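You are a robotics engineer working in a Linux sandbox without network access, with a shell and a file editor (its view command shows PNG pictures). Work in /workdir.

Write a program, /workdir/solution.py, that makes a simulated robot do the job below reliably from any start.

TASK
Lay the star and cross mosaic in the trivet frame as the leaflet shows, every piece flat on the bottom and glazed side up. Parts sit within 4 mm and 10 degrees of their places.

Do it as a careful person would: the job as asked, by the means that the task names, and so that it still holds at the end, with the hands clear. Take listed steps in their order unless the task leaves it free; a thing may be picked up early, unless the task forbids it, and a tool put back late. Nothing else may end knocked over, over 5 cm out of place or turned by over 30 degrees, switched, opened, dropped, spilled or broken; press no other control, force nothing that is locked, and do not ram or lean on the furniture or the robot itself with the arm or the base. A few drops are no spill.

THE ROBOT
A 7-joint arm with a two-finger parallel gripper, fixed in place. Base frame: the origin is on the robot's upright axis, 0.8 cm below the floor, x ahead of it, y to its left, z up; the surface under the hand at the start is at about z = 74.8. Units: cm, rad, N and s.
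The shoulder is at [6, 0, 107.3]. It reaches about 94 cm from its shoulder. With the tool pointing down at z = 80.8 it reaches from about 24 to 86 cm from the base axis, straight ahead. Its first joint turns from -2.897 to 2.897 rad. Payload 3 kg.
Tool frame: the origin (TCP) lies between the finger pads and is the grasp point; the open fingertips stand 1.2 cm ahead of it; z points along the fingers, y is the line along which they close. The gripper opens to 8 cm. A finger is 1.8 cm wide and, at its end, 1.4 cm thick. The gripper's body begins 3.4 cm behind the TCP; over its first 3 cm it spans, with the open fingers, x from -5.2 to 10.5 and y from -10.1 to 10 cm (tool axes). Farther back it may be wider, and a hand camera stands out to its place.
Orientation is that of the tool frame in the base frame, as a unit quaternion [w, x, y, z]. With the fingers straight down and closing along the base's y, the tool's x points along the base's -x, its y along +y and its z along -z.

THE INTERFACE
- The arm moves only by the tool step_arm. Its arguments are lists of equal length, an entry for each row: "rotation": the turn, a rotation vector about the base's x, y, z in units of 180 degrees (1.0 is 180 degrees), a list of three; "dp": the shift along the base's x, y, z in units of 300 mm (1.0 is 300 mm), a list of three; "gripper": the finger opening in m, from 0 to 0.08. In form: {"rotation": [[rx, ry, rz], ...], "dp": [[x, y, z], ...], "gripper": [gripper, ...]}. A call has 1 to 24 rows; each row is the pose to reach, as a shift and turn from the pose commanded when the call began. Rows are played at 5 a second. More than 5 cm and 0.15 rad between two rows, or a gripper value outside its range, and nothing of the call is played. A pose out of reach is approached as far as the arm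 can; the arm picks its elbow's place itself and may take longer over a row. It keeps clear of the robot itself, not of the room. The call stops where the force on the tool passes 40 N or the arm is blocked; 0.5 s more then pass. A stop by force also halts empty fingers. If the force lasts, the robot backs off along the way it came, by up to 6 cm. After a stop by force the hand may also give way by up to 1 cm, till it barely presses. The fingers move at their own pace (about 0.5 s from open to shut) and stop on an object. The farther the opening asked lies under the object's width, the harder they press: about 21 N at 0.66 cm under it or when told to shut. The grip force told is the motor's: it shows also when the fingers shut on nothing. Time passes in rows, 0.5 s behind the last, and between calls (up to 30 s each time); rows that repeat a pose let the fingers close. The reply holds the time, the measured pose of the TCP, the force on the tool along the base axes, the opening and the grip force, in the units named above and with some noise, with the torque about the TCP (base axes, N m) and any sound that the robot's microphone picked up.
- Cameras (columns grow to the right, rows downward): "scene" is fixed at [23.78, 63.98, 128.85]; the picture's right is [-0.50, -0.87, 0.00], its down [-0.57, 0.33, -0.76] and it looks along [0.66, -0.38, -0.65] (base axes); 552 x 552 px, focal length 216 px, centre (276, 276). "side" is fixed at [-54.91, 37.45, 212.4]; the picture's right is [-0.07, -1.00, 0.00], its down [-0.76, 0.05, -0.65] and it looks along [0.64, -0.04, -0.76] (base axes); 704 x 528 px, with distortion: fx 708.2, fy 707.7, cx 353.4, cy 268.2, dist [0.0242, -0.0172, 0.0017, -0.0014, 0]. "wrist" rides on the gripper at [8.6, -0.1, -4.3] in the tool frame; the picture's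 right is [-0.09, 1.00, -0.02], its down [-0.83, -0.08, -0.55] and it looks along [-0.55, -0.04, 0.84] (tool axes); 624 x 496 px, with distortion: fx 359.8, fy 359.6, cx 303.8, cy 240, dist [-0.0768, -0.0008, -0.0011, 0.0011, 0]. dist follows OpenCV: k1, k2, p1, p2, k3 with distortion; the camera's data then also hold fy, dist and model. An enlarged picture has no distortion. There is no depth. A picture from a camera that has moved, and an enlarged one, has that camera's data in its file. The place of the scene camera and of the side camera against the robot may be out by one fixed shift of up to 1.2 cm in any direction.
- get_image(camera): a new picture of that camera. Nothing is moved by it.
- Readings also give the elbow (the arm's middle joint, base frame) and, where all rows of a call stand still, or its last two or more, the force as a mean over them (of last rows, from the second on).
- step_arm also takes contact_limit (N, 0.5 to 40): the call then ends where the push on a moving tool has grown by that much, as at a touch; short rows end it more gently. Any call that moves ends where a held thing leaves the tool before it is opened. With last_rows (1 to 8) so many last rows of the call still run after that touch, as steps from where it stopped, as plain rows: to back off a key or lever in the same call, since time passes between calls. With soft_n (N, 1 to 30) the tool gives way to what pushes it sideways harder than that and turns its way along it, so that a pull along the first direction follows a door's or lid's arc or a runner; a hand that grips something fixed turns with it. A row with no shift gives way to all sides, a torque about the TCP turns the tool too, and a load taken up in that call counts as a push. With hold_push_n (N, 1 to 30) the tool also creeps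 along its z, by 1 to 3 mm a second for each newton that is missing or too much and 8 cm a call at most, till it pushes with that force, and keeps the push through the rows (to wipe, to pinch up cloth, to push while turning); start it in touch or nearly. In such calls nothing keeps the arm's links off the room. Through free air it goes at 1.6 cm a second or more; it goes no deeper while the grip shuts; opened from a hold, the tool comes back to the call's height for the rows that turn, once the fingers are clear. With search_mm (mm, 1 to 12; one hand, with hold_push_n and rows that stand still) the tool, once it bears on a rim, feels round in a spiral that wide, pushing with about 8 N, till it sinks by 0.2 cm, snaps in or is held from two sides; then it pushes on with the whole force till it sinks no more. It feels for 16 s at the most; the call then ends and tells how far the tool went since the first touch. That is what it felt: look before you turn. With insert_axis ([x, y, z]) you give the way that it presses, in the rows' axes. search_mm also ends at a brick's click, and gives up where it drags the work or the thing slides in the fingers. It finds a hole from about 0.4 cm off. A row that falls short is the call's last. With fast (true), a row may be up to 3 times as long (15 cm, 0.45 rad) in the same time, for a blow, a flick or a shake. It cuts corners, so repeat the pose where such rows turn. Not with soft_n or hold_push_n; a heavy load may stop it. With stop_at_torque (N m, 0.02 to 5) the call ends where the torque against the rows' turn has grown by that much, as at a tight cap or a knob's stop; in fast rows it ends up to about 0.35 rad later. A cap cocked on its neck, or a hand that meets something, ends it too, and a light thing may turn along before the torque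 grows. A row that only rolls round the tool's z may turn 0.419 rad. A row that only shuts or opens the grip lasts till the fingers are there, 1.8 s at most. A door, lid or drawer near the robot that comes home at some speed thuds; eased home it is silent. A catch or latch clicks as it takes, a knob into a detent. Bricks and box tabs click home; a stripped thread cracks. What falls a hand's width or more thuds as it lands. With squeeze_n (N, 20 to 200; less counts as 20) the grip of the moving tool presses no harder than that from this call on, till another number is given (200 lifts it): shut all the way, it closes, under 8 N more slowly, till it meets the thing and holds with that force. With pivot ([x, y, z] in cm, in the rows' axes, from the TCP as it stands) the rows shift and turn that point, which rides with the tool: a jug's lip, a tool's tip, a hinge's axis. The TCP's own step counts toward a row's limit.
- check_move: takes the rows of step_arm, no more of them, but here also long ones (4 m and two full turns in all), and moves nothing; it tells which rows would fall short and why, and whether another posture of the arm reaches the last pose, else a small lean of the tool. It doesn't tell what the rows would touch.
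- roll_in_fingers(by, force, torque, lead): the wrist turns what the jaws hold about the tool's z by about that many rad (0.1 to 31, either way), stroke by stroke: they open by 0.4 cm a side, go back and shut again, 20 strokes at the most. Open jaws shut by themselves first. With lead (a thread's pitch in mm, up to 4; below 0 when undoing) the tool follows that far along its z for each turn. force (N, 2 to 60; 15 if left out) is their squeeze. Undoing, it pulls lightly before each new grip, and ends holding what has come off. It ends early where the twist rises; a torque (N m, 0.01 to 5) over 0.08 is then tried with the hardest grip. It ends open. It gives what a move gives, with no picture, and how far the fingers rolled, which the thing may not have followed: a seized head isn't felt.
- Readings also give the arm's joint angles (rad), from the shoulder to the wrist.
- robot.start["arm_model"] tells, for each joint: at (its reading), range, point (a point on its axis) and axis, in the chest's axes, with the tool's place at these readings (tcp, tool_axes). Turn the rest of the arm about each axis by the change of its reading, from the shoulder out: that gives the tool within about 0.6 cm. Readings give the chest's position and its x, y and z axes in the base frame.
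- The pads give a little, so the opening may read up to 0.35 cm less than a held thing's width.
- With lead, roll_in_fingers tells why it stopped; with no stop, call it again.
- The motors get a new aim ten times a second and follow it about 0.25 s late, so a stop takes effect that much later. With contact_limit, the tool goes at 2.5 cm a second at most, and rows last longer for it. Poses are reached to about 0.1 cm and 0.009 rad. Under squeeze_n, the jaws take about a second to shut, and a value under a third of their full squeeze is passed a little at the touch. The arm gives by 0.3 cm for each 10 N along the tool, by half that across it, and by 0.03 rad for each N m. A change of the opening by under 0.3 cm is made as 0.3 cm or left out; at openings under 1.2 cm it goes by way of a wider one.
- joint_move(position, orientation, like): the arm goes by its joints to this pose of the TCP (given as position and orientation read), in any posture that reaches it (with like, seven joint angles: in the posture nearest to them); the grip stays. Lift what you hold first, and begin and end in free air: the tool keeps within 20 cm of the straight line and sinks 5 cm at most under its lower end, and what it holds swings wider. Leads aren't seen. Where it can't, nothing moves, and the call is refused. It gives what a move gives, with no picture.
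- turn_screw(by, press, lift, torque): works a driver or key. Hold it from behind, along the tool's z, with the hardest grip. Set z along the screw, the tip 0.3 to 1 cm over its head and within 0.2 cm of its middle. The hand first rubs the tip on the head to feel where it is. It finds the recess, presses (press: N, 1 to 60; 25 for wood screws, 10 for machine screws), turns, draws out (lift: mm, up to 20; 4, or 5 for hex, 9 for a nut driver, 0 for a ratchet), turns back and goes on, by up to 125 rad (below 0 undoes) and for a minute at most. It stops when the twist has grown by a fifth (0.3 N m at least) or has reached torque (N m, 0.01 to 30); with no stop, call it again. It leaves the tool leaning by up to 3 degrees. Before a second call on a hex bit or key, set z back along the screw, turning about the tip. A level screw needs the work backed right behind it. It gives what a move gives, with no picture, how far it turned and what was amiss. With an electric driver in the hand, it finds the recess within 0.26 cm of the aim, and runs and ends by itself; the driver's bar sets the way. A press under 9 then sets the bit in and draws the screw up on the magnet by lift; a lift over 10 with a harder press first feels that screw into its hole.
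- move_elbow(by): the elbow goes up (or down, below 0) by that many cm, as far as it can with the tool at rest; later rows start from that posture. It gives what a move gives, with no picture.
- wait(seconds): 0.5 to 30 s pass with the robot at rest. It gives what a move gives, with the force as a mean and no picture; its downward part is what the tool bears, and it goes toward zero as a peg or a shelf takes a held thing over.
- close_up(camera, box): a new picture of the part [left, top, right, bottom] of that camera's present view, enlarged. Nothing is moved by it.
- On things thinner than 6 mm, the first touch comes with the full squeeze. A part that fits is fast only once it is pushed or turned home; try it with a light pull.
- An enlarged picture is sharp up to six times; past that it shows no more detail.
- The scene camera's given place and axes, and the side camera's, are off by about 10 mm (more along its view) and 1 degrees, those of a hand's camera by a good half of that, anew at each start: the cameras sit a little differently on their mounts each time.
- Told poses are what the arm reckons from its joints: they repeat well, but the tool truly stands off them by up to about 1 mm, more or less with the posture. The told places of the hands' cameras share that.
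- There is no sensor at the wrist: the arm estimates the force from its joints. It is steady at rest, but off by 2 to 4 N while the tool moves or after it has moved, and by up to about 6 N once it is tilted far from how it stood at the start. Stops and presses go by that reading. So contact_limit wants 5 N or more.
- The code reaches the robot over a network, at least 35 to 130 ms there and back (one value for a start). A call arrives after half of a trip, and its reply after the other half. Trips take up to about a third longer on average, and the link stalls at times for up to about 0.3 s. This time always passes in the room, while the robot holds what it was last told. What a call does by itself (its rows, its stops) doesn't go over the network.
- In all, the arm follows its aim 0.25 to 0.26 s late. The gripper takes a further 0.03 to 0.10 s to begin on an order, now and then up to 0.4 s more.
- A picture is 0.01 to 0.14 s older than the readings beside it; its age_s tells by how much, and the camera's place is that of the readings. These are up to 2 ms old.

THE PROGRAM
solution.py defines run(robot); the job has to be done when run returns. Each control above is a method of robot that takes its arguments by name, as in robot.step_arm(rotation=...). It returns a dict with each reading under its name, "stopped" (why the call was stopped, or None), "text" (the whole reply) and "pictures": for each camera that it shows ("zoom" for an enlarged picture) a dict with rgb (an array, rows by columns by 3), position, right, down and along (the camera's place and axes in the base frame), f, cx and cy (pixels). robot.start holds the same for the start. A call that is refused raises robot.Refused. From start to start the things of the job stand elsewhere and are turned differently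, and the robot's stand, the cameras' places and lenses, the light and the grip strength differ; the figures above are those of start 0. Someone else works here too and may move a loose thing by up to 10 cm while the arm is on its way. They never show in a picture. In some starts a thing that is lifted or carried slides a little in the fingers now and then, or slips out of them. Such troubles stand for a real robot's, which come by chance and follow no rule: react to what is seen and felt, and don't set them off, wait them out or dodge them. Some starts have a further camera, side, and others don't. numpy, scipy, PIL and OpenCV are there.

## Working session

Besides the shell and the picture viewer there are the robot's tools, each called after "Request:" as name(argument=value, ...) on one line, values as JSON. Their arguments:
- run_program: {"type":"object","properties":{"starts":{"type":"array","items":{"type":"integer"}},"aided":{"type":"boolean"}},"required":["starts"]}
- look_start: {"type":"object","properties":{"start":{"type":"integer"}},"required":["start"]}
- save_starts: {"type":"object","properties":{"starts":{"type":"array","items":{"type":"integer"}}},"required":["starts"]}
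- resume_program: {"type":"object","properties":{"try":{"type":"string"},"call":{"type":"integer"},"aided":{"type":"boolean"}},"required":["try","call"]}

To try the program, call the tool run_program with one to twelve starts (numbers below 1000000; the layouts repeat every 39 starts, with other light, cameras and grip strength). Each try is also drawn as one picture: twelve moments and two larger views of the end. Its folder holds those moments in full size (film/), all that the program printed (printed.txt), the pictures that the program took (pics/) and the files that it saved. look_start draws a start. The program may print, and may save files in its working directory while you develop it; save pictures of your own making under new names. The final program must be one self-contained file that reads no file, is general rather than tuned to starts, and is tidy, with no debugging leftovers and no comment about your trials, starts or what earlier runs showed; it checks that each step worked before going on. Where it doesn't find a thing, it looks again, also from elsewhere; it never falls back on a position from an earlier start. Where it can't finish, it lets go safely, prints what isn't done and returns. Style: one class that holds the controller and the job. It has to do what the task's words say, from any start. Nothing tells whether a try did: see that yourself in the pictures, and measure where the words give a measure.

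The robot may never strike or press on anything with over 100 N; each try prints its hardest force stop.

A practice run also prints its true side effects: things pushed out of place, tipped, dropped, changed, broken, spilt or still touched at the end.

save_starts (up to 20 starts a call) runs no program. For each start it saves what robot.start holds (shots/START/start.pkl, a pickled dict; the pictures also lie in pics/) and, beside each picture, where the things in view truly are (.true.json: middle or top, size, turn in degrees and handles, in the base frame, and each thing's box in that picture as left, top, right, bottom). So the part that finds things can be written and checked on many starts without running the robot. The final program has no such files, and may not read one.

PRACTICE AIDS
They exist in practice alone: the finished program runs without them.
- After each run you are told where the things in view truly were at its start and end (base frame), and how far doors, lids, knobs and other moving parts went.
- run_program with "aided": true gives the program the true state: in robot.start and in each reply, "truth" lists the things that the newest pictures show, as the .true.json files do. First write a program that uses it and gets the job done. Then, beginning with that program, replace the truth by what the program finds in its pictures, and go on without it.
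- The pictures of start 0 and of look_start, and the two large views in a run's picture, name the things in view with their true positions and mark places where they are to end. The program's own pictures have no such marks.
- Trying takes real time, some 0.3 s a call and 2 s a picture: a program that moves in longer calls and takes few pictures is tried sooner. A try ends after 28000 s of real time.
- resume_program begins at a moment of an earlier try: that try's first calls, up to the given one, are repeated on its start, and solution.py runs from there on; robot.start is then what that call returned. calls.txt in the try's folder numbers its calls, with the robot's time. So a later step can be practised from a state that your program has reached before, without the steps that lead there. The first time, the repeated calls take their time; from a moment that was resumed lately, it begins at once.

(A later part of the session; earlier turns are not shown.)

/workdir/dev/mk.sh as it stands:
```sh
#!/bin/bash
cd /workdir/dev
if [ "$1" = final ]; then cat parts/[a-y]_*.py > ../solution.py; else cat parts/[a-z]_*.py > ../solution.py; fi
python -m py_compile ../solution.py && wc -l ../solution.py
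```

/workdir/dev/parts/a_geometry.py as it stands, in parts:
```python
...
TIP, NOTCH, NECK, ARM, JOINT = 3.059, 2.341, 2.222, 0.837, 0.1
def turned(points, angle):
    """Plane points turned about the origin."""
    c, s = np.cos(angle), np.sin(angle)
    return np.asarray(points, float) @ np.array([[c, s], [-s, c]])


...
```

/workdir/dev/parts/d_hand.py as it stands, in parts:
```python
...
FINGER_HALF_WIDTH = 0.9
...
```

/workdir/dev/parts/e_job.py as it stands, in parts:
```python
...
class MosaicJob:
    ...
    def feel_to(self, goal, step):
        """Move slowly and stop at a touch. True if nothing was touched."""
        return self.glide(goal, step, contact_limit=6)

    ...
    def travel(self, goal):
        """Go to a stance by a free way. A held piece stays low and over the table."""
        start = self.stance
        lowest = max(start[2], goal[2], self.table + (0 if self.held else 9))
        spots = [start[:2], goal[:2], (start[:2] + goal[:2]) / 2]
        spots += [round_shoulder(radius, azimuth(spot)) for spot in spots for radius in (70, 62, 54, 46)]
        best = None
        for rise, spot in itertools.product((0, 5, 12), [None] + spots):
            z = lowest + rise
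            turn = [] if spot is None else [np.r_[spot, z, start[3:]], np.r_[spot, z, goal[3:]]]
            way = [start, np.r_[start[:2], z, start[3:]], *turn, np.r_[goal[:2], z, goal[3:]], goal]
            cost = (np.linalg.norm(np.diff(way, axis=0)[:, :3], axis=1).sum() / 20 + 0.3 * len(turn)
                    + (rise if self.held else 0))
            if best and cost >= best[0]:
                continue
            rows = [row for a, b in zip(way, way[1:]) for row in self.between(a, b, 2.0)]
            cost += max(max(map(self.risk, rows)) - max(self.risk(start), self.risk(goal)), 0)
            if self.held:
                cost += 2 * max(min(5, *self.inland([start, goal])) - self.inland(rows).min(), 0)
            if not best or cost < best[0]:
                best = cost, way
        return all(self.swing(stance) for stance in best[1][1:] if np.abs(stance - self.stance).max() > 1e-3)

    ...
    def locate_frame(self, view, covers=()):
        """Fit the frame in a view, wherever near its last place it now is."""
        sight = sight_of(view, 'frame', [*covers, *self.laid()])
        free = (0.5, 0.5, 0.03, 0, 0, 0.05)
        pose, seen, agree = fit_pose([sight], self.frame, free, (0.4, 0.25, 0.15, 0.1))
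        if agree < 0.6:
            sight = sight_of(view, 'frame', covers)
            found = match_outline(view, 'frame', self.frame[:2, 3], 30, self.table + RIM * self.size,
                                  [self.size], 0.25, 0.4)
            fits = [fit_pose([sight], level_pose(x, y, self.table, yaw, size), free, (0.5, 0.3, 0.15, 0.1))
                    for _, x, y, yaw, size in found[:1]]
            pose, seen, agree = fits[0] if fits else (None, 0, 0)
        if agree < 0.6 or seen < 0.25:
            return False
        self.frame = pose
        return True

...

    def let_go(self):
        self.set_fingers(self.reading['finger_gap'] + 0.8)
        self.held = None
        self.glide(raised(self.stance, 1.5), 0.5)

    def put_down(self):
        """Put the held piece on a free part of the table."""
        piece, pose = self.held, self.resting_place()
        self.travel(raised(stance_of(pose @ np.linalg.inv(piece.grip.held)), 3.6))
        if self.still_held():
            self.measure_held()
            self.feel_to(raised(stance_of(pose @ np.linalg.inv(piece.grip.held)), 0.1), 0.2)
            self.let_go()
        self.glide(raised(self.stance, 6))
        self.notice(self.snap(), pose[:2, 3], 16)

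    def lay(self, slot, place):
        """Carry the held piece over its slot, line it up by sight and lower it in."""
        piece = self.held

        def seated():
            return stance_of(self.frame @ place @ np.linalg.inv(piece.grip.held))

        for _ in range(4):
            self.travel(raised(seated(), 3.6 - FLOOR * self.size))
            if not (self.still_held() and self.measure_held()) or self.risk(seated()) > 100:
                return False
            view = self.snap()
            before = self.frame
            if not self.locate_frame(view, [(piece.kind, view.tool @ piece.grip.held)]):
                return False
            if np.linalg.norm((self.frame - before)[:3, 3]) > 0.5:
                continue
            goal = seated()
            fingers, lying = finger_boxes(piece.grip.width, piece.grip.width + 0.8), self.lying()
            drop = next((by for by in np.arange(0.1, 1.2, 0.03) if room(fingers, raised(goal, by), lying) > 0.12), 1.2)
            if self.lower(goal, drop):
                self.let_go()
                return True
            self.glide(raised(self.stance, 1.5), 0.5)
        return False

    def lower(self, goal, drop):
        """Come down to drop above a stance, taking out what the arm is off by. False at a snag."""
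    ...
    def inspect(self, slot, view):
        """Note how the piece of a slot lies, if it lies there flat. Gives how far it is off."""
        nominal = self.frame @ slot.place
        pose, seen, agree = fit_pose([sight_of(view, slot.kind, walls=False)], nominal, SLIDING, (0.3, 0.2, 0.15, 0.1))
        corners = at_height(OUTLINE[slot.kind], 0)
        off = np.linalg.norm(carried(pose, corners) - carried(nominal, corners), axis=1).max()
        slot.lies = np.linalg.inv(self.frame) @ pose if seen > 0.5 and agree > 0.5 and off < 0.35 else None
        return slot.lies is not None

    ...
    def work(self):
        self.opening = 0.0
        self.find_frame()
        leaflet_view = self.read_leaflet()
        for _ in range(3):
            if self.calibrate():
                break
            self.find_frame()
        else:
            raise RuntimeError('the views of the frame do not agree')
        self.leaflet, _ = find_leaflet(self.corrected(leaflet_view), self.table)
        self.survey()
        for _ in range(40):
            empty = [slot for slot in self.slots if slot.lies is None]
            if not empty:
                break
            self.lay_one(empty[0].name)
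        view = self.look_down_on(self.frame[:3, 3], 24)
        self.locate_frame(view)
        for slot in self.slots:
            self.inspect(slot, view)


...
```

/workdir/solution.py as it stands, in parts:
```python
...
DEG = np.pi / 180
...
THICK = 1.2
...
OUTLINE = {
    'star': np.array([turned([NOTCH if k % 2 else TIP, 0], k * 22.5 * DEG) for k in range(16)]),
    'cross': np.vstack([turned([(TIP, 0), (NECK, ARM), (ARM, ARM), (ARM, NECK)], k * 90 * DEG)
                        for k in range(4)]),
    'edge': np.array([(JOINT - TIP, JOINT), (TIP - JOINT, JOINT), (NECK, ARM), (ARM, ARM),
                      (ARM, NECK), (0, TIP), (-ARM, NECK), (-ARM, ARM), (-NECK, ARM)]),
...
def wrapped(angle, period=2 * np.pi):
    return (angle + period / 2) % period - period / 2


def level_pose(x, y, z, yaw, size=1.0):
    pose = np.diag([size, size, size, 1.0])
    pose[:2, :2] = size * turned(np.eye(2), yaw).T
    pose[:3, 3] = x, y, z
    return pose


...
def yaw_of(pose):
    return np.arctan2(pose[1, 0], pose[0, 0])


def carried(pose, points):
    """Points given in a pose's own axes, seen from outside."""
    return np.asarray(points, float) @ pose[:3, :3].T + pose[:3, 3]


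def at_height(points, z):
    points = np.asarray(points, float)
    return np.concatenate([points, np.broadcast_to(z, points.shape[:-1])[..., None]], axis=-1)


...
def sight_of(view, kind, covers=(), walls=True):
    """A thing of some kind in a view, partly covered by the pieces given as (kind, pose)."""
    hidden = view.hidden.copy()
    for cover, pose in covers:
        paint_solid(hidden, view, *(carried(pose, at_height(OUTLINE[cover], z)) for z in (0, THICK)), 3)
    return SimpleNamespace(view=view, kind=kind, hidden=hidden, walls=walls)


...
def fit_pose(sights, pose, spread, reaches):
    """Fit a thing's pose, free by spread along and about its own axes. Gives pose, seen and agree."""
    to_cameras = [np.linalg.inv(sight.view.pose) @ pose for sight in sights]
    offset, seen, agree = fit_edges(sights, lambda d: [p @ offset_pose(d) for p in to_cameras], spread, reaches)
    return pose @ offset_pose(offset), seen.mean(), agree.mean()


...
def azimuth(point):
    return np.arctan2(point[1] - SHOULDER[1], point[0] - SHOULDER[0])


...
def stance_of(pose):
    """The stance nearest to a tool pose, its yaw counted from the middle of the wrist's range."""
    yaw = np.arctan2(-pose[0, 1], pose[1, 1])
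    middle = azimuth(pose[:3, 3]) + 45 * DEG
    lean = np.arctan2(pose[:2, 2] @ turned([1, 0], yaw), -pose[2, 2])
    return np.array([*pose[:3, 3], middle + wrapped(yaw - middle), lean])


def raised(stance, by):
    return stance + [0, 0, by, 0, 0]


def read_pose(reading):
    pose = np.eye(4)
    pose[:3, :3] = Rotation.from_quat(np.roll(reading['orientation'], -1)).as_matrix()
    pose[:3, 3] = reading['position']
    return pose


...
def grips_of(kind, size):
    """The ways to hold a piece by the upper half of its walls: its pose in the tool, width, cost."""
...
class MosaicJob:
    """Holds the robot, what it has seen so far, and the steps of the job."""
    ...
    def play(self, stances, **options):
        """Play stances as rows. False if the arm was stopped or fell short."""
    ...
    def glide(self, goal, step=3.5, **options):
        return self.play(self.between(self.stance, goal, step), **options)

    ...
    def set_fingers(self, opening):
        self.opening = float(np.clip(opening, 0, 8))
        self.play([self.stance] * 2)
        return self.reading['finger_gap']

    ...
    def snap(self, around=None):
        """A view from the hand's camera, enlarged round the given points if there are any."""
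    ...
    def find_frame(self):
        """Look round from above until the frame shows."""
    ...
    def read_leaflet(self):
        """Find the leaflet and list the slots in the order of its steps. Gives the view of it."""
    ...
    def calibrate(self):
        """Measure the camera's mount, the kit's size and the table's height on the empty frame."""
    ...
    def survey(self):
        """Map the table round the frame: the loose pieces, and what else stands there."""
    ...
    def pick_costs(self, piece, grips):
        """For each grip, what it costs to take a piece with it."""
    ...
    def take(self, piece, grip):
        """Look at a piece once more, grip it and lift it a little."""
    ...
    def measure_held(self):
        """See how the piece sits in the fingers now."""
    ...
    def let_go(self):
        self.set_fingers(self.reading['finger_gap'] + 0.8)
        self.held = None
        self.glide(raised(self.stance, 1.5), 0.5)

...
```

View /workdir/dev/m.png

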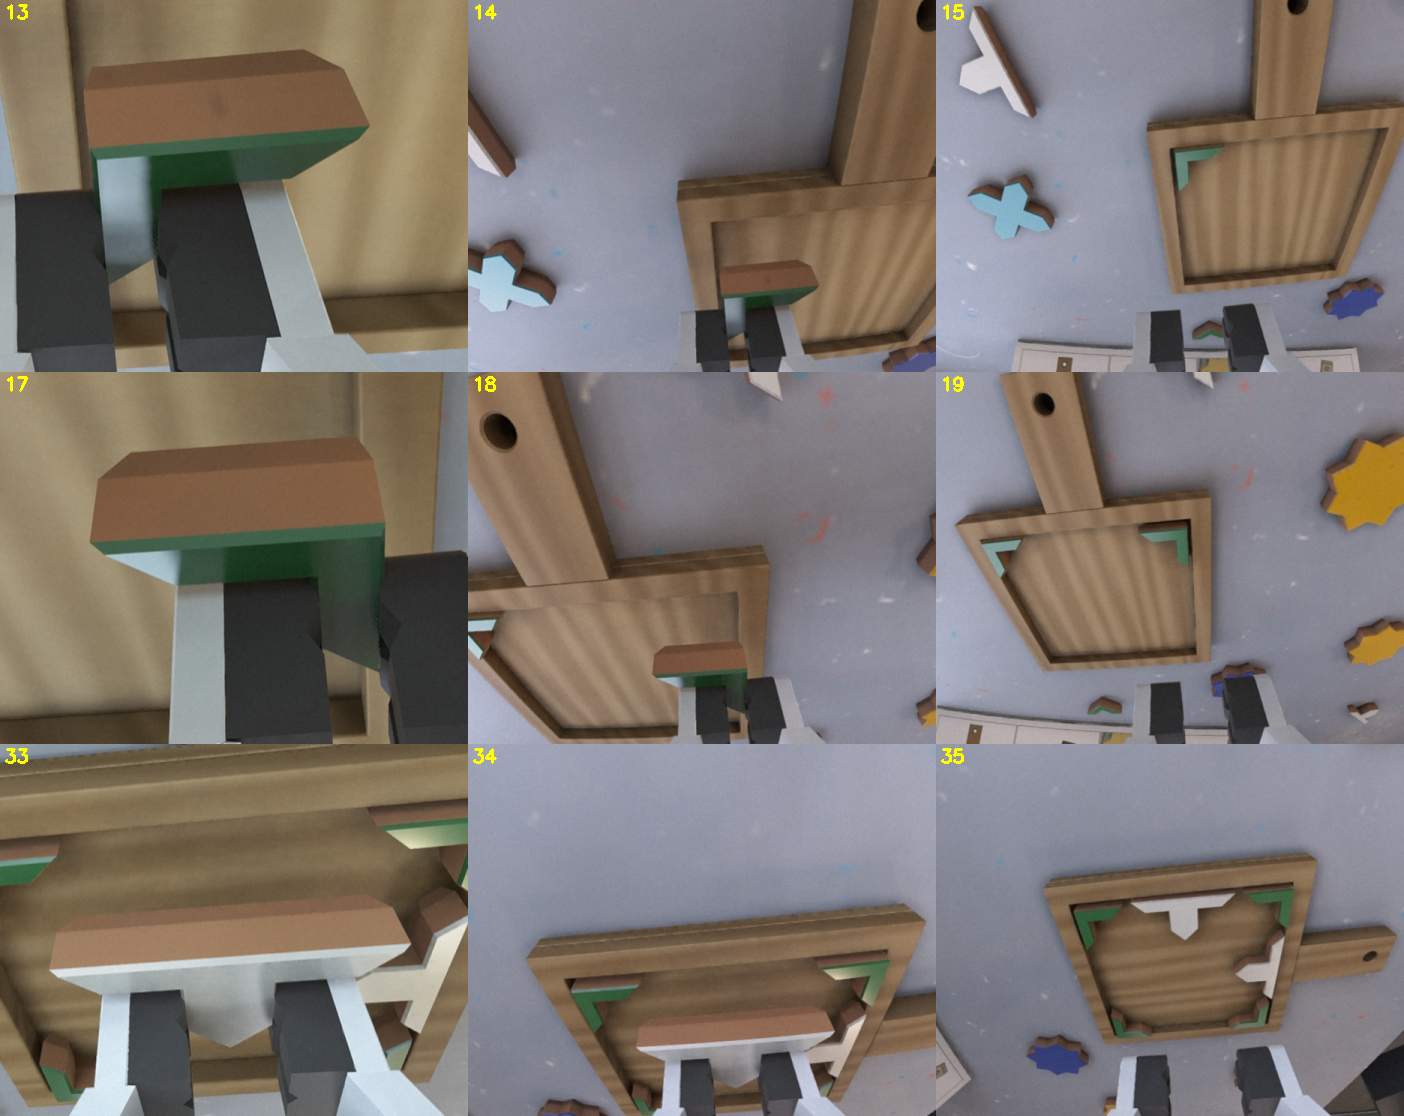

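```bash
cd /workdir && dev/mk.sh && cat >> solution.py <<'E'
def _work(self):
    self.opening = 0.0
    self.find_frame(); lv = self.read_leaflet(); self.calibrate(); self.survey()
    def look(piece, pose):
        view = self.snap(np.vstack([carried(pose, at_height(OUTLINE[piece.kind]*1.1, z)) for z in (0, THICK)]))
        return fit_pose([sight_of(view, piece.kind)], pose, (0.3,0.3,0.1,0.01,0.01,0.1), (0.35,0.3,0.2,0.15,0.1,0.1))
    for kind, gi in (('corner',0),('edge',0),('star',0)):
        grips=[g for g in grips_of(kind,self.size)[::6] if g.cost==0]
        c=[(self.pick_costs(p,grips)[i]+abs(np.linalg.norm(p.pose[:2,3])-62)/30+abs(stance_of(p.pose@np.linalg.inv(g.held))[3]-azimuth(p.pose[:3,3]))*.3,p,g) for p in self.loose if p.kind==kind for i,g in enumerate(grips)]
        _,piece,grip=min(c,key=lambda x:x[0]); home=piece.pose
        self.take(piece,grip); piece=self.held; R={}
        for rep in range(7):
            for name,drop,how in (('d.1',.1,2),('d.3',.3,2),('touch',-.06,2),('d.3 1row',.3,1),('d.3 step',.3,0),('touch 1row',-.06,1)):
                self.measure_held()
                goal=stance_of(home@np.linalg.inv(piece.grip.held))
                self.glide(raised(goal,drop),0.15)
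                self.measure_held(); t0=read_pose(self.reading); before=t0@piece.grip.held
                if how==0:
                    self.opening=grip.width+0.05; self.play([self.stance]); self.opening=grip.width+.8; self.play([self.stance])
                else:
                    self.opening=grip.width+.8; self.play([self.stance]*how)
                after,_,ag=look(piece,level_pose(*before[:2,3],self.table,yaw_of(before),self.size)); t1=read_pose(self.reading)
                mid=[*OUTLINE[kind].mean(axis=0),.6]
                R.setdefault(name,[]).append(np.r_[10*((carried(after,mid)-carried(before,mid))@t0[:3,:3])[:2],wrapped(yaw_of(after)-yaw_of(before))/DEG,10*((t1-t0)[:3,3]@t0[:3,:3])[:2]])
                st=stance_of(level_pose(*after[:2,3],self.table,yaw_of(after),self.size)@np.linalg.inv(grip.held))
                self.glide(st,.2); self.set_fingers(0); piece.grip.held=grip.held; self.glide(raised(st,1.2),.6)
        for k,v in R.items(): print(kind,k,'mean',np.mean(v,0)[:3].round(1),'rms',np.sqrt(np.mean(np.square(v),0)).round(1),'max',np.abs(v).max(0)[:2].round(1))
        self.glide(raised(self.stance,-1.1),.3); self.let_go(); self.glide(raised(self.stance,6))
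MosaicJob.work=_work
def _score(*a): pass
E
```

```text
1218 ../solution.py
```

Request:
run_program(starts=[0], aided=true)

```text
start 0: the program ran to its end; ended at 1403 s after 1499 calls; force stops 0; side effects: none; picture: runs/012_start0/film.png
truly, at the start (base frame, cm): trivet frame middle [57.5, 26.3, 75.6], turned -29.0 degrees; corner piece middle [35.5, 34.4, 75.4], turned -23.0 degrees; edge piece middle [46.5, 63.6, 75.4], turned 100.0 degrees; star piece middle [27.9, 42.4, 75.4], turned 152.0 degrees; corner piece middle [71.1, 42.0, 75.4], turned 16.0 degrees; edge piece middle [67.1, 11.6, 75.4], turned -110.0 degrees; star piece middle [40.8, 31.4, 75.4], turned -47.0 degrees; corner piece middle [65.6, 1.9, 75.4], turned -161.0 degrees; edge piece middle [73.1, 7.6, 75.4], turned -27.0 degrees; star piece middle [56.5, 45.8, 75.4], turned -3.0 degrees; corner piece middle [75.2, -7.2, 75.4], turned -164.0 degrees; edge piece middle [46.8, 18.9, 75.4], turned -106.0 degrees; star piece middle [43.3, 48.3, 75.4], turned 153.0 degrees; cross piece middle [73.5, 18.3, 75.4], turned -155.0 degrees
truly, at the end (base frame, cm): trivet frame middle [64.1, 24.1, 75.6], turned -28.0 degrees; corner piece middle [35.5, 34.4, 75.4], turned -23.0 degrees; edge piece middle [46.5, 63.6, 75.4], turned 100.0 degrees; star piece middle [27.9, 42.4, 75.4], turned 152.0 degrees; corner piece middle [71.1, 42.0, 75.4], turned 16.0 degrees; edge piece middle [67.1, 11.5, 75.4], turned -111.0 degrees; star piece middle [40.8, 31.4, 75.4], turned -47.0 degrees; corner piece middle [65.7, 1.9, 75.4], turned -160.0 degrees; edge piece middle [73.1, 7.6, 75.4], turned -27.0 degrees; star piece middle [56.5, 45.8, 75.4], turned -3.0 degrees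; edge piece middle [46.8, 18.9, 75.4], turned -106.0 degrees; star piece middle [43.4, 48.1, 75.4], turned 153.0 degrees; cross piece middle [73.5, 18.3, 75.4], turned -155.0 degrees; number five tile middle [7.1, 52.3, 79.8], turned -49.0 degrees; thumb nut middle [11.3, 64.6, 75.5], turned -27.0 degrees; leaflet middle [81.1, 52.5, 88.4], turned -41.0 degrees
corner d.1 mean [-0.7 -0.3 -0.3] rms [0.9 0.6 0.3 0.1 0. ] max [1.6 1.5]
corner d.3 mean [-0.5 -0.5 -0. ] rms [0.7 0.6 0.2 0.  0. ] max [1.4 1.1]
corner touch mean [-0.   0.  -0.3] rms [0.2 0.2 0.3 0.2 0.2] max [0.4 0.3]
corner d.3 1row mean [-1.3 -0.7 -0.3] rms [1.7 1.  0.6 0.1 0.1] max [2.6 2.1]
corner d.3 step mean [-1.4 -0.4  0.4] rms [1.6 0.5 0.7 0.  0. ] max [2.3 1. ]
corner touch 1row mean [ 0.1  0.  -0.3] rms [0.1 0.2 0.4 0.3 0.1] max [0.2 0.3]
edge d.1 mean [-0.1 -0.3 -0. ] rms [0.4 0.5 0.3 0.1 0.1] max [0.6 0.8]
edge d.3 mean [-0.2 -0.3  0.1] rms [0.4 0.4 0.2 0.  0. ] max [0.7 0.8]
edge touch mean [ 0.1 -0.2 -0.2] rms [0.1 0.2 0.2 0.2 0.3] max [0.3 0.3]
edge d.3 1row mean [-0.1 -0.1 -0. ] rms [0.2 0.5 0.4 0.  0. ] max [0.6 1.1]
edge d.3 step mean [-0.1 -0.2  0. ] rms [0.6 0.2 0.4 0.2 0.1] max [1.4 0.5]
edge touch 1row mean [ 0.  -0.2 -0.3] rms [0.2 0.2 0.3 0.1 0.1] max [0.2 0.4]
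star d.1 mean [-0.3  0.1  0.1] rms [0.3 0.3 0.1 0.  0. ] max [0.6 0.6]
star d.3 mean [-0.3  0.3  0. ] rms [0.5 0.6 0.1 0.  0. ] max [1.3 1.4]
star touch mean [-0.1 -0.   0.1] rms [0.1 0.1 0.1 0.1 0.1] max [0.2 0.2]
star d.3 1row mean [-0.1 -0.   0.1] rms [0.3 0.2 0.1 0.  0. ] max [0.4 0.3]
star d.3 step mean [-0.3 -0.   0.1] rms [0.5 0.2 0.2 0.1 0. ] max [1.2 0.2]
star touch 1row mean [ 0.  -0.1 -0. ] rms [0.1 0.2 0.1 0.3 0.2] max [0.1 0.3]
cpu 26 pics 393 stops 1
```

```bash
cd /workdir && python - <<'E'
p='dev/parts/e_job.py'; s=open(p).read()
s=s.replace("if agree < 0.6 or seen < 0.25:","if agree < 0.6 or seen < 0.1:")
s=s.replace("np.arange(0.1, 1.2, 0.03) if room","np.arange(-0.08, 1.2, 0.03) if room")
s=s.replace('''            if self.lower(goal, drop):
                self.let_go()
                return True''','''            if self.lower(goal, drop):
                self.let_go(herd=piece.kind == 'corner')
                return True''')
s=s.replace('''    def let_go(self):
        self.set_fingers(self.reading['finger_gap'] + 0.8)
        self.held = None
''','''    def let_go(self, herd=False):
        held = self.held.grip.held
        gap = self.set_fingers(self.reading['finger_gap'] + 0.8)
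        if herd:
            nook, tips = (carried(held, [spot, spot, THICK])[:2] for spot in (ARM - 0.03, NECK))
            toward = np.sign(nook - tips)
            shift = nook - toward * [FINGER_HALF_WIDTH, -gap / 2]
            back = self.stance
            self.feel_to(self.stance + np.r_[turned(shift * [-1, 1], self.stance[3]), 0, 0, 0], 0.1)
            self.glide(back, 0.3)
        self.held = None
''')
s=s.replace("np.linalg.inv(piece.grip.held)), 0.1), 0.2)","np.linalg.inv(piece.grip.held)), -0.08), 0.2)")
s=s.replace("for _ in range(40):","for _ in range(20):")
open(p,'w').write(s)
E
dev/mk.sh
```

```text
1226 ../solution.py
```

Request:
run_program(starts=[0,1,2,3,4,5], aided=true)

```text
start 0: the program ran to its end; ended at 526 s after 411 calls; force stops 0; side effects: none; picture: runs/013_start0/film.png
truly, at the start (base frame, cm): trivet frame middle [57.5, 26.3, 75.6], turned -29.0 degrees; corner piece middle [35.5, 34.4, 75.4], turned -23.0 degrees; edge piece middle [46.5, 63.6, 75.4], turned 100.0 degrees; star piece middle [27.9, 42.4, 75.4], turned 152.0 degrees; corner piece middle [71.1, 42.0, 75.4], turned 16.0 degrees; edge piece middle [67.1, 11.6, 75.4], turned -110.0 degrees; star piece middle [40.8, 31.4, 75.4], turned -47.0 degrees; corner piece middle [65.6, 1.9, 75.4], turned -161.0 degrees; edge piece middle [73.1, 7.6, 75.4], turned -27.0 degrees; star piece middle [56.5, 45.8, 75.4], turned -3.0 degrees; corner piece middle [75.2, -7.2, 75.4], turned -164.0 degrees; edge piece middle [46.8, 18.9, 75.4], turned -106.0 degrees; star piece middle [43.3, 48.3, 75.4], turned 153.0 degrees; cross piece middle [73.5, 18.3, 75.4], turned -155.0 degrees
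truly, at the end (base frame, cm): trivet frame middle [57.5, 26.3, 75.6], turned -29.0 degrees; corner piece middle [61.0, 22.6, 76.2], turned 60.0 degrees; edge piece middle [56.9, 25.2, 76.2], turned -29.0 degrees; star piece middle [54.9, 28.0, 76.2], turned -164.0 degrees; corner piece middle [65.6, 31.1, 76.2], turned 151.0 degrees; edge piece middle [55.1, 31.6, 76.2], turned -120.0 degrees; star piece middle [60.4, 24.9, 76.2], turned -30.0 degrees; corner piece middle [52.7, 27.4, 76.2], turned -30.0 degrees; edge piece middle [61.6, 33.2, 76.2], turned 150.0 degrees; star piece middle [63.5, 30.4, 76.2], turned -29.0 degrees; corner piece middle [57.4, 35.7, 76.2], turned -119.0 degrees; edge piece middle [63.3, 26.8, 76.2], turned 60.0 degrees; star piece middle [58.0, 33.5, 76.2], turned 151.0 degrees; cross piece middle [59.2, 29.2, 76.2], turned -30.0 degrees; leaflet middle [81.1, 52.5, 88.4], turned -41.0 degrees
worst mm/dz/deg [2.7 0.7 1. ]
cpu 15 pics 68 stops 1

start 1: the program ran to its end; ended at 274 s after 195 calls; force stops 0; side effects: none; picture: runs/013_start1/film.png
truly, at the start (base frame, cm): trivet frame middle [71.5, 33.3, 75.7], turned -24.0 degrees; corner piece middle [49.3, 64.9, 75.5], turned 103.0 degrees; edge piece middle [56.0, 39.7, 75.5], turned 96.0 degrees; star piece middle [89.0, 11.9, 75.5], turned -71.0 degrees; corner piece middle [77.1, -0.1, 75.5], turned 11.0 degrees; edge piece middle [67.1, 55.3, 75.5], turned 162.0 degrees; star piece middle [34.9, 36.2, 75.5], turned -144.0 degrees; corner piece middle [34.3, 47.0, 75.5], turned 30.0 degrees; edge piece middle [78.2, 8.7, 75.5], turned 56.0 degrees; star piece middle [52.9, 57.2, 75.5], turned 120.0 degrees; corner piece middle [57.2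, 19.9, 75.5], turned 78.0 degrees; edge piece middle [84.2, 18.5, 75.5], turned 86.0 degrees; star piece middle [49.1, 36.4, 75.5], turned -129.0 degrees; cross piece middle [51.7, 25.2, 75.5], turned -158.0 degrees; number five tile middle [23.4, 56.8, 79.7], turned -37.0 degrees; sprig tile middle [17.5, 61.2, 79.7], turned -37.0 degrees
truly, at the end (base frame, cm): trivet frame middle [71.5, 33.3, 75.7], turned -24.0 degrees; corner piece middle [66.1, 34.0, 76.3], turned -24.0 degrees; edge piece middle [56.0, 39.7, 75.5], turned 96.0 degrees; star piece middle [89.0, 11.9, 75.5], turned -71.0 degrees; corner piece middle [70.2, 43.6, 76.3], turned -114.0 degrees; edge piece middle [67.1, 55.3, 75.5], turned 162.0 degrees; star piece middle [34.9, 36.2, 75.5], turned -144.0 degrees; corner piece middle [79.5, 39.5, 76.3], turned 154.0 degrees; edge piece middle [78.2, 8.7, 75.5], turned 56.0 degrees; star piece middle [52.9, 57.2, 75.5], turned 120.0 degrees; corner piece middle [75.6, 29.9, 76.3], turned 66.0 degrees; edge piece middle [84.2, 18.5, 75.5], turned 86.0 degrees; star piece middle [49.1, 36.4, 75.5], turned -129.0 degrees; cross piece middle [51.7, 25.2, 75.5], turned -158.0 degrees; number seven tile middle [11.6, 65.6, 79.7], turned -37.0 degrees; number one tile middle [5.6, 70.1, 79.7], turned -37.0 degrees
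 line 1219, in run
    getattr(job, 'run', job.work)()
    ~~~~~~~~~~~~~~~~~~~~~~~~~~~~~^^
  File "solution.py", line 1129, in work
    self.lay_one(empty[0].name)
    ~~~~~~~~~~~~^^^^^^^^^^^^^^^
  File "solution.py", line 1159, in new
    r = old(self, *a, **k)
  File "solution.py", line 1099, in lay_one
    raise RuntimeError(f'no loose {name} was found')
RuntimeError: no loose corner was found

cpu 16 pics 40 stops 2

start 2: the program ran to its end; ended at 558 s after 433 calls; force stops 0; side effects: none; picture: runs/013_start2/film.png
truly, at the start (base frame, cm): trivet frame middle [38.7, 51.0, 74.0], turned -37.0 degrees; corner piece middle [9.1, 73.0, 73.9], turned -45.0 degrees; edge piece middle [68.6, 37.8, 73.9], turned 146.0 degrees; star piece middle [14.8, 54.0, 73.9], turned -112.0 degrees; corner piece middle [53.4, 60.3, 73.9], turned -4.0 degrees; edge piece middle [25.4, 76.1, 73.9], turned -179.0 degrees; star piece middle [49.0, 34.3, 73.9], turned 39.0 degrees; corner piece middle [46.4, 66.4, 73.9], turned 134.0 degrees; edge piece middle [46.0, 26.0, 73.9], turned -169.0 degrees; star piece middle [24.2, 58.9, 73.9], turned -85.0 degrees; corner piece middle [31.5, 37.2, 73.9], turned 124.0 degrees; edge piece middle [3.5, 60.5, 73.9], turned -140.0 degrees; star piece middle [57.5, 54.7, 73.9], turned -69.0 degrees; cross piece middle [60.5, 27.2, 73.9], turned 125.0 degrees
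truly, at the end (base frame, cm): trivet frame middle [33.2, 46.9, 74.0], turned -35.0 degrees; corner piece middle [36.2, 43.2, 74.6], turned 55.0 degrees; edge piece middle [38.8, 47.0, 74.6], turned 55.0 degrees; star piece middle [39.3, 50.3, 74.6], turned 145.0 degrees; corner piece middle [28.7, 48.6, 74.6], turned -35.0 degrees; edge piece middle [31.4, 52.1, 74.6], turned -125.0 degrees; star piece middle [35.9, 45.5, 74.6], turned 100.0 degrees; corner piece middle [34.0, 56.1, 74.6], turned -126.0 degrees; edge piece middle [37.8, 53.2, 74.6], turned 145.0 degrees; star piece middle [31.0, 48.9, 74.6], turned -35.0 degrees; corner piece middle [41.6, 50.7, 74.6], turned 146.0 degrees; edge piece middle [32.4, 46.0, 74.6], turned -36.0 degrees; star piece middle [34.4, 53.9, 74.6], turned 10.0 degrees; cross piece middle [35.1, 49.6, 74.6], turned 145.0 degrees; leaflet middle [64.4, 69.6, 87.6], turned -45.0 degrees
worst mm/dz/deg [1.5 0.1 1. ]
cpu 18 pics 74 stops 2

start 3: the program ran to its end; ended at 258 s after 207 calls; force stops 0; side effects: none; picture: runs/013_start3/film.png
truly, at the start (base frame, cm): trivet frame middle [70.3, 17.3, 74.4], turned -54.0 degrees; corner piece middle [57.9, 35.2, 74.2], turned 92.0 degrees; edge piece middle [43.1, 48.0, 74.2], turned 98.0 degrees; star piece middle [62.3, 46.1, 74.2], turned 43.0 degrees; corner piece middle [83.5, 25.5, 74.2], turned -114.0 degrees; edge piece middle [67.4, 36.6, 74.2], turned 176.0 degrees; star piece middle [51.6, 11.2, 74.2], turned 105.0 degrees; corner piece middle [31.6, 35.1, 74.2], turned -18.0 degrees; edge piece middle [51.9, 41.3, 74.2], turned 29.0 degrees; star piece middle [75.7, -8.9, 74.2], turned -172.0 degrees; corner piece middle [62.1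, 0.3, 74.2], turned 134.0 degrees; edge piece middle [92.4, 13.1, 74.2], turned -81.0 degrees; star piece middle [46.1, 27.8, 74.2], turned -7.0 degrees; cross piece middle [94.2, 3.7, 74.2], turned -108.0 degrees
truly, at the end (base frame, cm): trivet frame middle [70.3, 17.3, 74.4], turned -54.0 degrees; corner piece middle [66.2, 20.6, 75.0], turned -54.0 degrees; edge piece middle [43.1, 48.0, 74.2], turned 98.0 degrees; star piece middle [62.3, 46.1, 74.2], turned 43.0 degrees; corner piece middle [88.2, 21.9, 74.2], turned -112.0 degrees; edge piece middle [67.4, 36.6, 74.2], turned 176.0 degrees; star piece middle [51.6, 11.2, 74.2], turned 105.0 degrees; corner piece middle [72.2, 12.3, 75.0], turned 36.0 degrees; edge piece middle [51.9, 41.3, 74.2], turned 29.0 degrees; star piece middle [75.7, -8.9, 74.2], turned -172.0 degrees; corner piece middle [80.3, 18.4, 75.0], turned 125.0 degrees; edge piece middle [92.4, 13.1, 74.2], turned -81.0 degrees; star piece middle [46.1, 27.8, 74.2], turned -7.0 degrees; cross piece middle [94.2, 3.7, 74.2], turned -108.0 degrees; leaflet middle [93.0, 41.5, 87.6], turned -49.0 degrees
worst mm/dz/deg [272.6   8.4 130. ]
cpu 11 pics 28 stops 31

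start 4: the program ran to its end; ended at 547 s after 394 calls; force stops 0; side effects: none; picture: runs/013_start4/film.png
truly, at the start (base frame, cm): trivet frame middle [62.0, 28.8, 75.6], turned -54.0 degrees; corner piece middle [73.4, 13.6, 75.4], turned -35.0 degrees; edge piece middle [20.1, 46.9, 75.4], turned 159.0 degrees; star piece middle [44.1, 59.9, 75.4], turned -5.0 degrees; corner piece middle [77.1, 5.6, 75.4], turned 127.0 degrees; edge piece middle [68.5, 17.4, 75.4], turned -94.0 degrees; star piece middle [39.6, 35.6, 75.4], turned -146.0 degrees; corner piece middle [40.9, 73.6, 75.4], turned 44.0 degrees; edge piece middle [40.7, 49.1, 75.4], turned -135.0 degrees; star piece middle [55.1, 57.7, 75.4], turned 10.0 degrees; corner piece middle [32.2, 60.2, 75.4], turned -56.0 degrees; edge piece middle [79.6, 19.1, 75.4], turned -86.0 degrees; star piece middle [60.4, 10.2, 75.4], turned -99.0 degrees; cross piece middle [53.6, 66.7, 75.4], turned -124.0 degrees
truly, at the end (base frame, cm): trivet frame middle [62.0, 28.8, 75.6], turned -54.0 degrees; corner piece middle [63.7, 24.0, 76.2], turned 36.0 degrees; edge piece middle [60.9, 28.0, 76.2], turned -54.0 degrees; star piece middle [60.3, 31.5, 76.2], turned -9.0 degrees; corner piece middle [71.7, 29.8, 76.2], turned 127.0 degrees; edge piece middle [67.7, 27.0, 76.2], turned 36.0 degrees; star piece middle [64.1, 26.4, 76.2], turned -144.0 degrees; corner piece middle [65.8, 37.7, 76.2], turned -141.0 degrees; edge piece middle [68.7, 33.7, 76.2], turned 126.0 degrees; star piece middle [69.1, 30.2, 76.2], turned 36.0 degrees; corner piece middle [57.9, 31.9, 76.2], turned -54.0 degrees; edge piece middle [62.0, 34.8, 76.2], turned -144.0 degrees; star piece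 middle [65.5, 35.3, 76.2], turned 36.0 degrees; cross piece middle [64.8, 30.9, 76.2], turned 126.0 degrees; leaflet middle [81.8, 60.6, 87.5], turned -43.0 degrees
worst mm/dz/deg [2.1 0.  3. ]
cpu 14 pics 65 stops 1

start 5: the program ran to its end; ended at 563 s after 409 calls; force stops 0; side effects: none; picture: runs/013_start5/film.png
truly, at the start (base frame, cm): trivet frame middle [60.6, 27.4, 74.9], turned -126.0 degrees; corner piece middle [71.3, 5.6, 74.7], turned -49.0 degrees; edge piece middle [38.4, 53.8, 74.7], turned 124.0 degrees; star piece middle [36.6, 27.3, 74.7], turned 84.0 degrees; corner piece middle [29.6, 48.3, 74.7], turned 59.0 degrees; edge piece middle [45.0, 17.1, 74.7], turned 140.0 degrees; star piece middle [84.1, 19.3, 74.7], turned -38.0 degrees; corner piece middle [51.5, 47.6, 74.7], turned -109.0 degrees; edge piece middle [23.8, 40.9, 74.7], turned 171.0 degrees; star piece middle [34.1, 35.7, 74.7], turned 127.0 degrees; corner piece middle [51.9, 10.0, 74.7], turned 173.0 degrees; edge piece middle [42.0, 39.7, 74.7], turned -129.0 degrees; star piece middle [65.7, 43.0, 74.7], turned 127.0 degrees; cross piece middle [88.0, 8.2, 74.7], turned 81.0 degrees
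truly, at the end (base frame, cm): trivet frame middle [60.6, 27.4, 74.9], turned -126.0 degrees; corner piece middle [70.8, 26.4, 75.6], turned 144.0 degrees; edge piece middle [60.6, 21.1, 75.6], turned -35.0 degrees; star piece middle [64.4, 20.5, 75.6], turned 99.0 degrees; corner piece middle [64.8, 18.0, 75.6], turned 55.0 degrees; edge piece middle [66.6, 29.4, 75.6], turned 145.0 degrees; star piece middle [68.3, 26.0, 75.6], turned 9.0 degrees; corner piece middle [56.4, 24.1, 75.6], turned -35.0 degrees; edge piece middle [59.5, 28.3, 75.6], turned -125.0 degrees; star piece middle [62.9, 30.0, 75.6], turned 145.0 degrees; corner piece middle [62.4, 32.5, 75.6], turned -126.0 degrees; edge piece middle [67.9, 22.3, 75.6], turned 54.0 degrees; star piece middle [58.9, 24.5, 75.6], turned 144.0 degrees; cross piece middle [63.7, 25.3, 75.6], turned 144.0 degrees; leaflet middle [86.4, 49.4, 86.6], turned -40.0 degrees
worst mm/dz/deg [1.9 0.2 1. ]
cpu 15 pics 69 stops 1
```

```bash
cd /workdir; for n in 0 1 2 3 4 5; do echo "== $n"; grep RES runs/013_start$n/log.txt | head -13 | sed 's/.*inspect <\([a-z]\).*RES P\?(\?\([^ ]*\) \?\([^ ]*\).*/\1\2,\3/' | tr '\n' ' '; echo; grep -c "fit [cse][a-z]* \[" runs/013_start$n/log.txt;  grep "!!" runs/013_start$n/log.txt | sed -n 2,4p | cut -c1-250; done; grep -v "   move\|   snap" runs/013_start1/log.txt | grep -B12 -m1 "RES None" | cut -c1-200
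```

```text
== 0
c-0.06,-0.10 c-0.06,0.01 c0.02,0.01 c0.08,-0.04 e0.01,0.02 e-0.08,-0.04 e-0.06,-0.08 e-0.09,0.03 b-0.05,-0.05 b0.03,-0.01 y0.03,0.04 y0.02,-0.03 c-0.04,-0.01 
39
== 1
c-0.02,-0.07 c-0.03,-0.07 c-0.02,-0.11 cNone, 
8
!! Traceback (most recent call last):
== 2
c-0.02,0.00 c-0.05,-0.09 c-0.14,-0.08 c-0.04,-0.00 e-0.14,0.02 e-0.13,0.01 e0.02,-0.04 e0.06,0.06 b-0.04,0.05 b0.01,0.03 y-0.07,0.06 y-0.01,0.02 c-0.02,-0.00 
40
  97.0 c64 !! STOP S(35.17 49.65 74.19 y239.3 l0.0) at S(35.18 49.68 75.27 y239.2 l-0.1) stopped in row 15: the force on the tool changed by as much as was asked; the commanded pose now lies on the row's line, as far along as the tool got [0.40, 1.40
== 3
c0.00,-0.09 c-0.05,0.03 c-0.05,-0.07 c-0.04,-0.05 c-0.05,-0.10 c-0.09,-0.04 c-0.14,-0.10 e0.21,-0.08 eNone, e0.02,-0.14 eNone, yNone, yNone, 
19
 215.7 c158 !! STOP S(86.99 21.82 94.93 y67.1 l10.0) at S(85.11 23.47 94.91 y66.7 l10.0) None [-2.10, -0.90, -0.30] [out of reach, approached as far as the arm can]
 217.5 c160 !! STOP S(86.99 21.82 94.93 y67.1 l10.0) at S(85.25 23.30 95.01 y66.7 l10.0) None [-1.30, -0.40, 0.00] [out of reach, approached as far as the arm can]
 218.3 c161 !! STOP S(86.99 21.82 95.01 y67.1 l10.0) at S(85.25 23.16 94.89 y66.7 l9.9) None [-1.30, -0.50, -0.80] [out of reach, approached as far as the arm can]
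== 4
c-0.05,-0.00 c-0.04,-0.00 c-0.05,-0.05 c0.09,-0.09 e-0.01,-0.06 e0.05,-0.05 e-0.10,-0.02 e-0.13,-0.07 b-0.06,-0.03 b0.01,0.00 y-0.06,0.02 y0.05,0.06 c-0.03,0.01 
39
== 5
c0.06,0.00 c-0.04,0.01 c0.00,-0.02 c-0.07,-0.03 e0.00,-0.11 e0.05,-0.08 e-0.03,-0.02 e-0.03,-0.01 y0.01,0.02 y-0.01,0.02 b-0.00,-0.02 b0.01,-0.07 c-0.06,-0.01 
40
 203.3 c139 set_fingers 0 -> 0.69
 205.1 c140 take <corner P(33.70 44.63 74.78 y30.0 t0.0)> <P(1.43 -0.50 2.82 y180.0 t28.0) 0.78 7.93> -> True
 212.0 c145    fit corner [ 0.84  0.01  0.42  0.01 -0.25 -0.08] [0.77] [1.]
 212.0 c145 measure_held -> True P(1.47 -0.51 2.90 y179.5 t29.4)
 213.2 c147    fit frame [ 0.58 -0.11 -0.06  0.    0.   -0.02] [0.23] [0.98]
 213.2 c147 locate_frame -> True P(73.05 36.55 74.83 y-23.9 t0.0)
 219.8 c152 lower S(79.33 40.65 77.48 y155.7 l-29.4) 0.70 -> True off mm [0.23 0.43 0.72]
 221.1 c153 set_fingers 1.49 -> 1.49
 225.7 c156 lay <corner P(6.40 6.40 0.80 y180.0 t0.0)> P(6.40 6.40 0.80 y180.0 t0.0) -> True
 228.0 c159    fit frame [-0.21  0.06 -0.04  0.    0.   -0.01] [0.67] [1.]
 228.0 c159 locate_frame -> True P(73.03 36.56 74.82 y-23.9 t0.0)
 228.0 c159    fit corner [ 2.89 -0.21  0.    0.    0.   -0.25] [1.] [1.]
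 228.0 c159 inspect <corner P(6.40 6.40 0.80 y180.0 t0.0)> view28 -> False RES None
```

```bash
cd /workdir && python - <<'E'
p='dev/parts/e_job.py'; s=open(p).read()
s=s.replace('''        lowest = max(start[2], goal[2], self.table + (0 if self.held else 9))
''','''        higher = max(start[2], goal[2])
        levels = [higher, higher + 5] if self.held else self.table + np.array([9, 14, 21, 35])
''')
s=s.replace('''        for rise, spot in itertools.product((0, 5, 12), [None] + spots):
            z = lowest + rise
''','''        for z, spot in itertools.product(levels, [None] + spots):
''')
s=s.replace("+ (rise if self.held else 0))","+ (z - higher) * (1 if self.held else -0.01))")
s=s.replace("off < 0.35","off < 0.45")
open(p,'w').write(s)
E
dev/mk.sh; grep RES runs/013_start0/log.txt | tail -13 | sed 's/.*inspect <\([a-z]\).*RES P\?(\?\([^ ]*\) \?\([^ ]*\).*/\1\2,\3/' | tr '\n' ' '; grep SCORE runs/013_start0/log.txt
```

```text
1226 ../solution.py
c-0.04,0.01 c-0.09,-0.07 c0.01,-0.02 c0.00,0.01 e-0.02,0.00 e-0.03,-0.05 e-0.06,0.01 e-0.11,-0.08 b0.07,-0.02 b-0.04,-0.01 y0.10,-0.09 y0.06,-0.04 c0.05,-0.09  526.1 c410 SCORE [[0.4, 0.7, 1.0], [2.2, 0.7, 1.0], [0.6, 0.7, 0.0], [1.2, 0.7, 0.0], [0.4, 0.7, 0.0], [2.1, 0.7, 1.0], [2.7, 0.7, 1.0], [0.7, 0.7, 1.0], [1.4, 0.7, 0.0], [0.7, 0.7, 0.0], [0.8, 0.7, 0.0], [1.4, 0.7, 1.0], [1.0, 0.7, 1.0]]
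```

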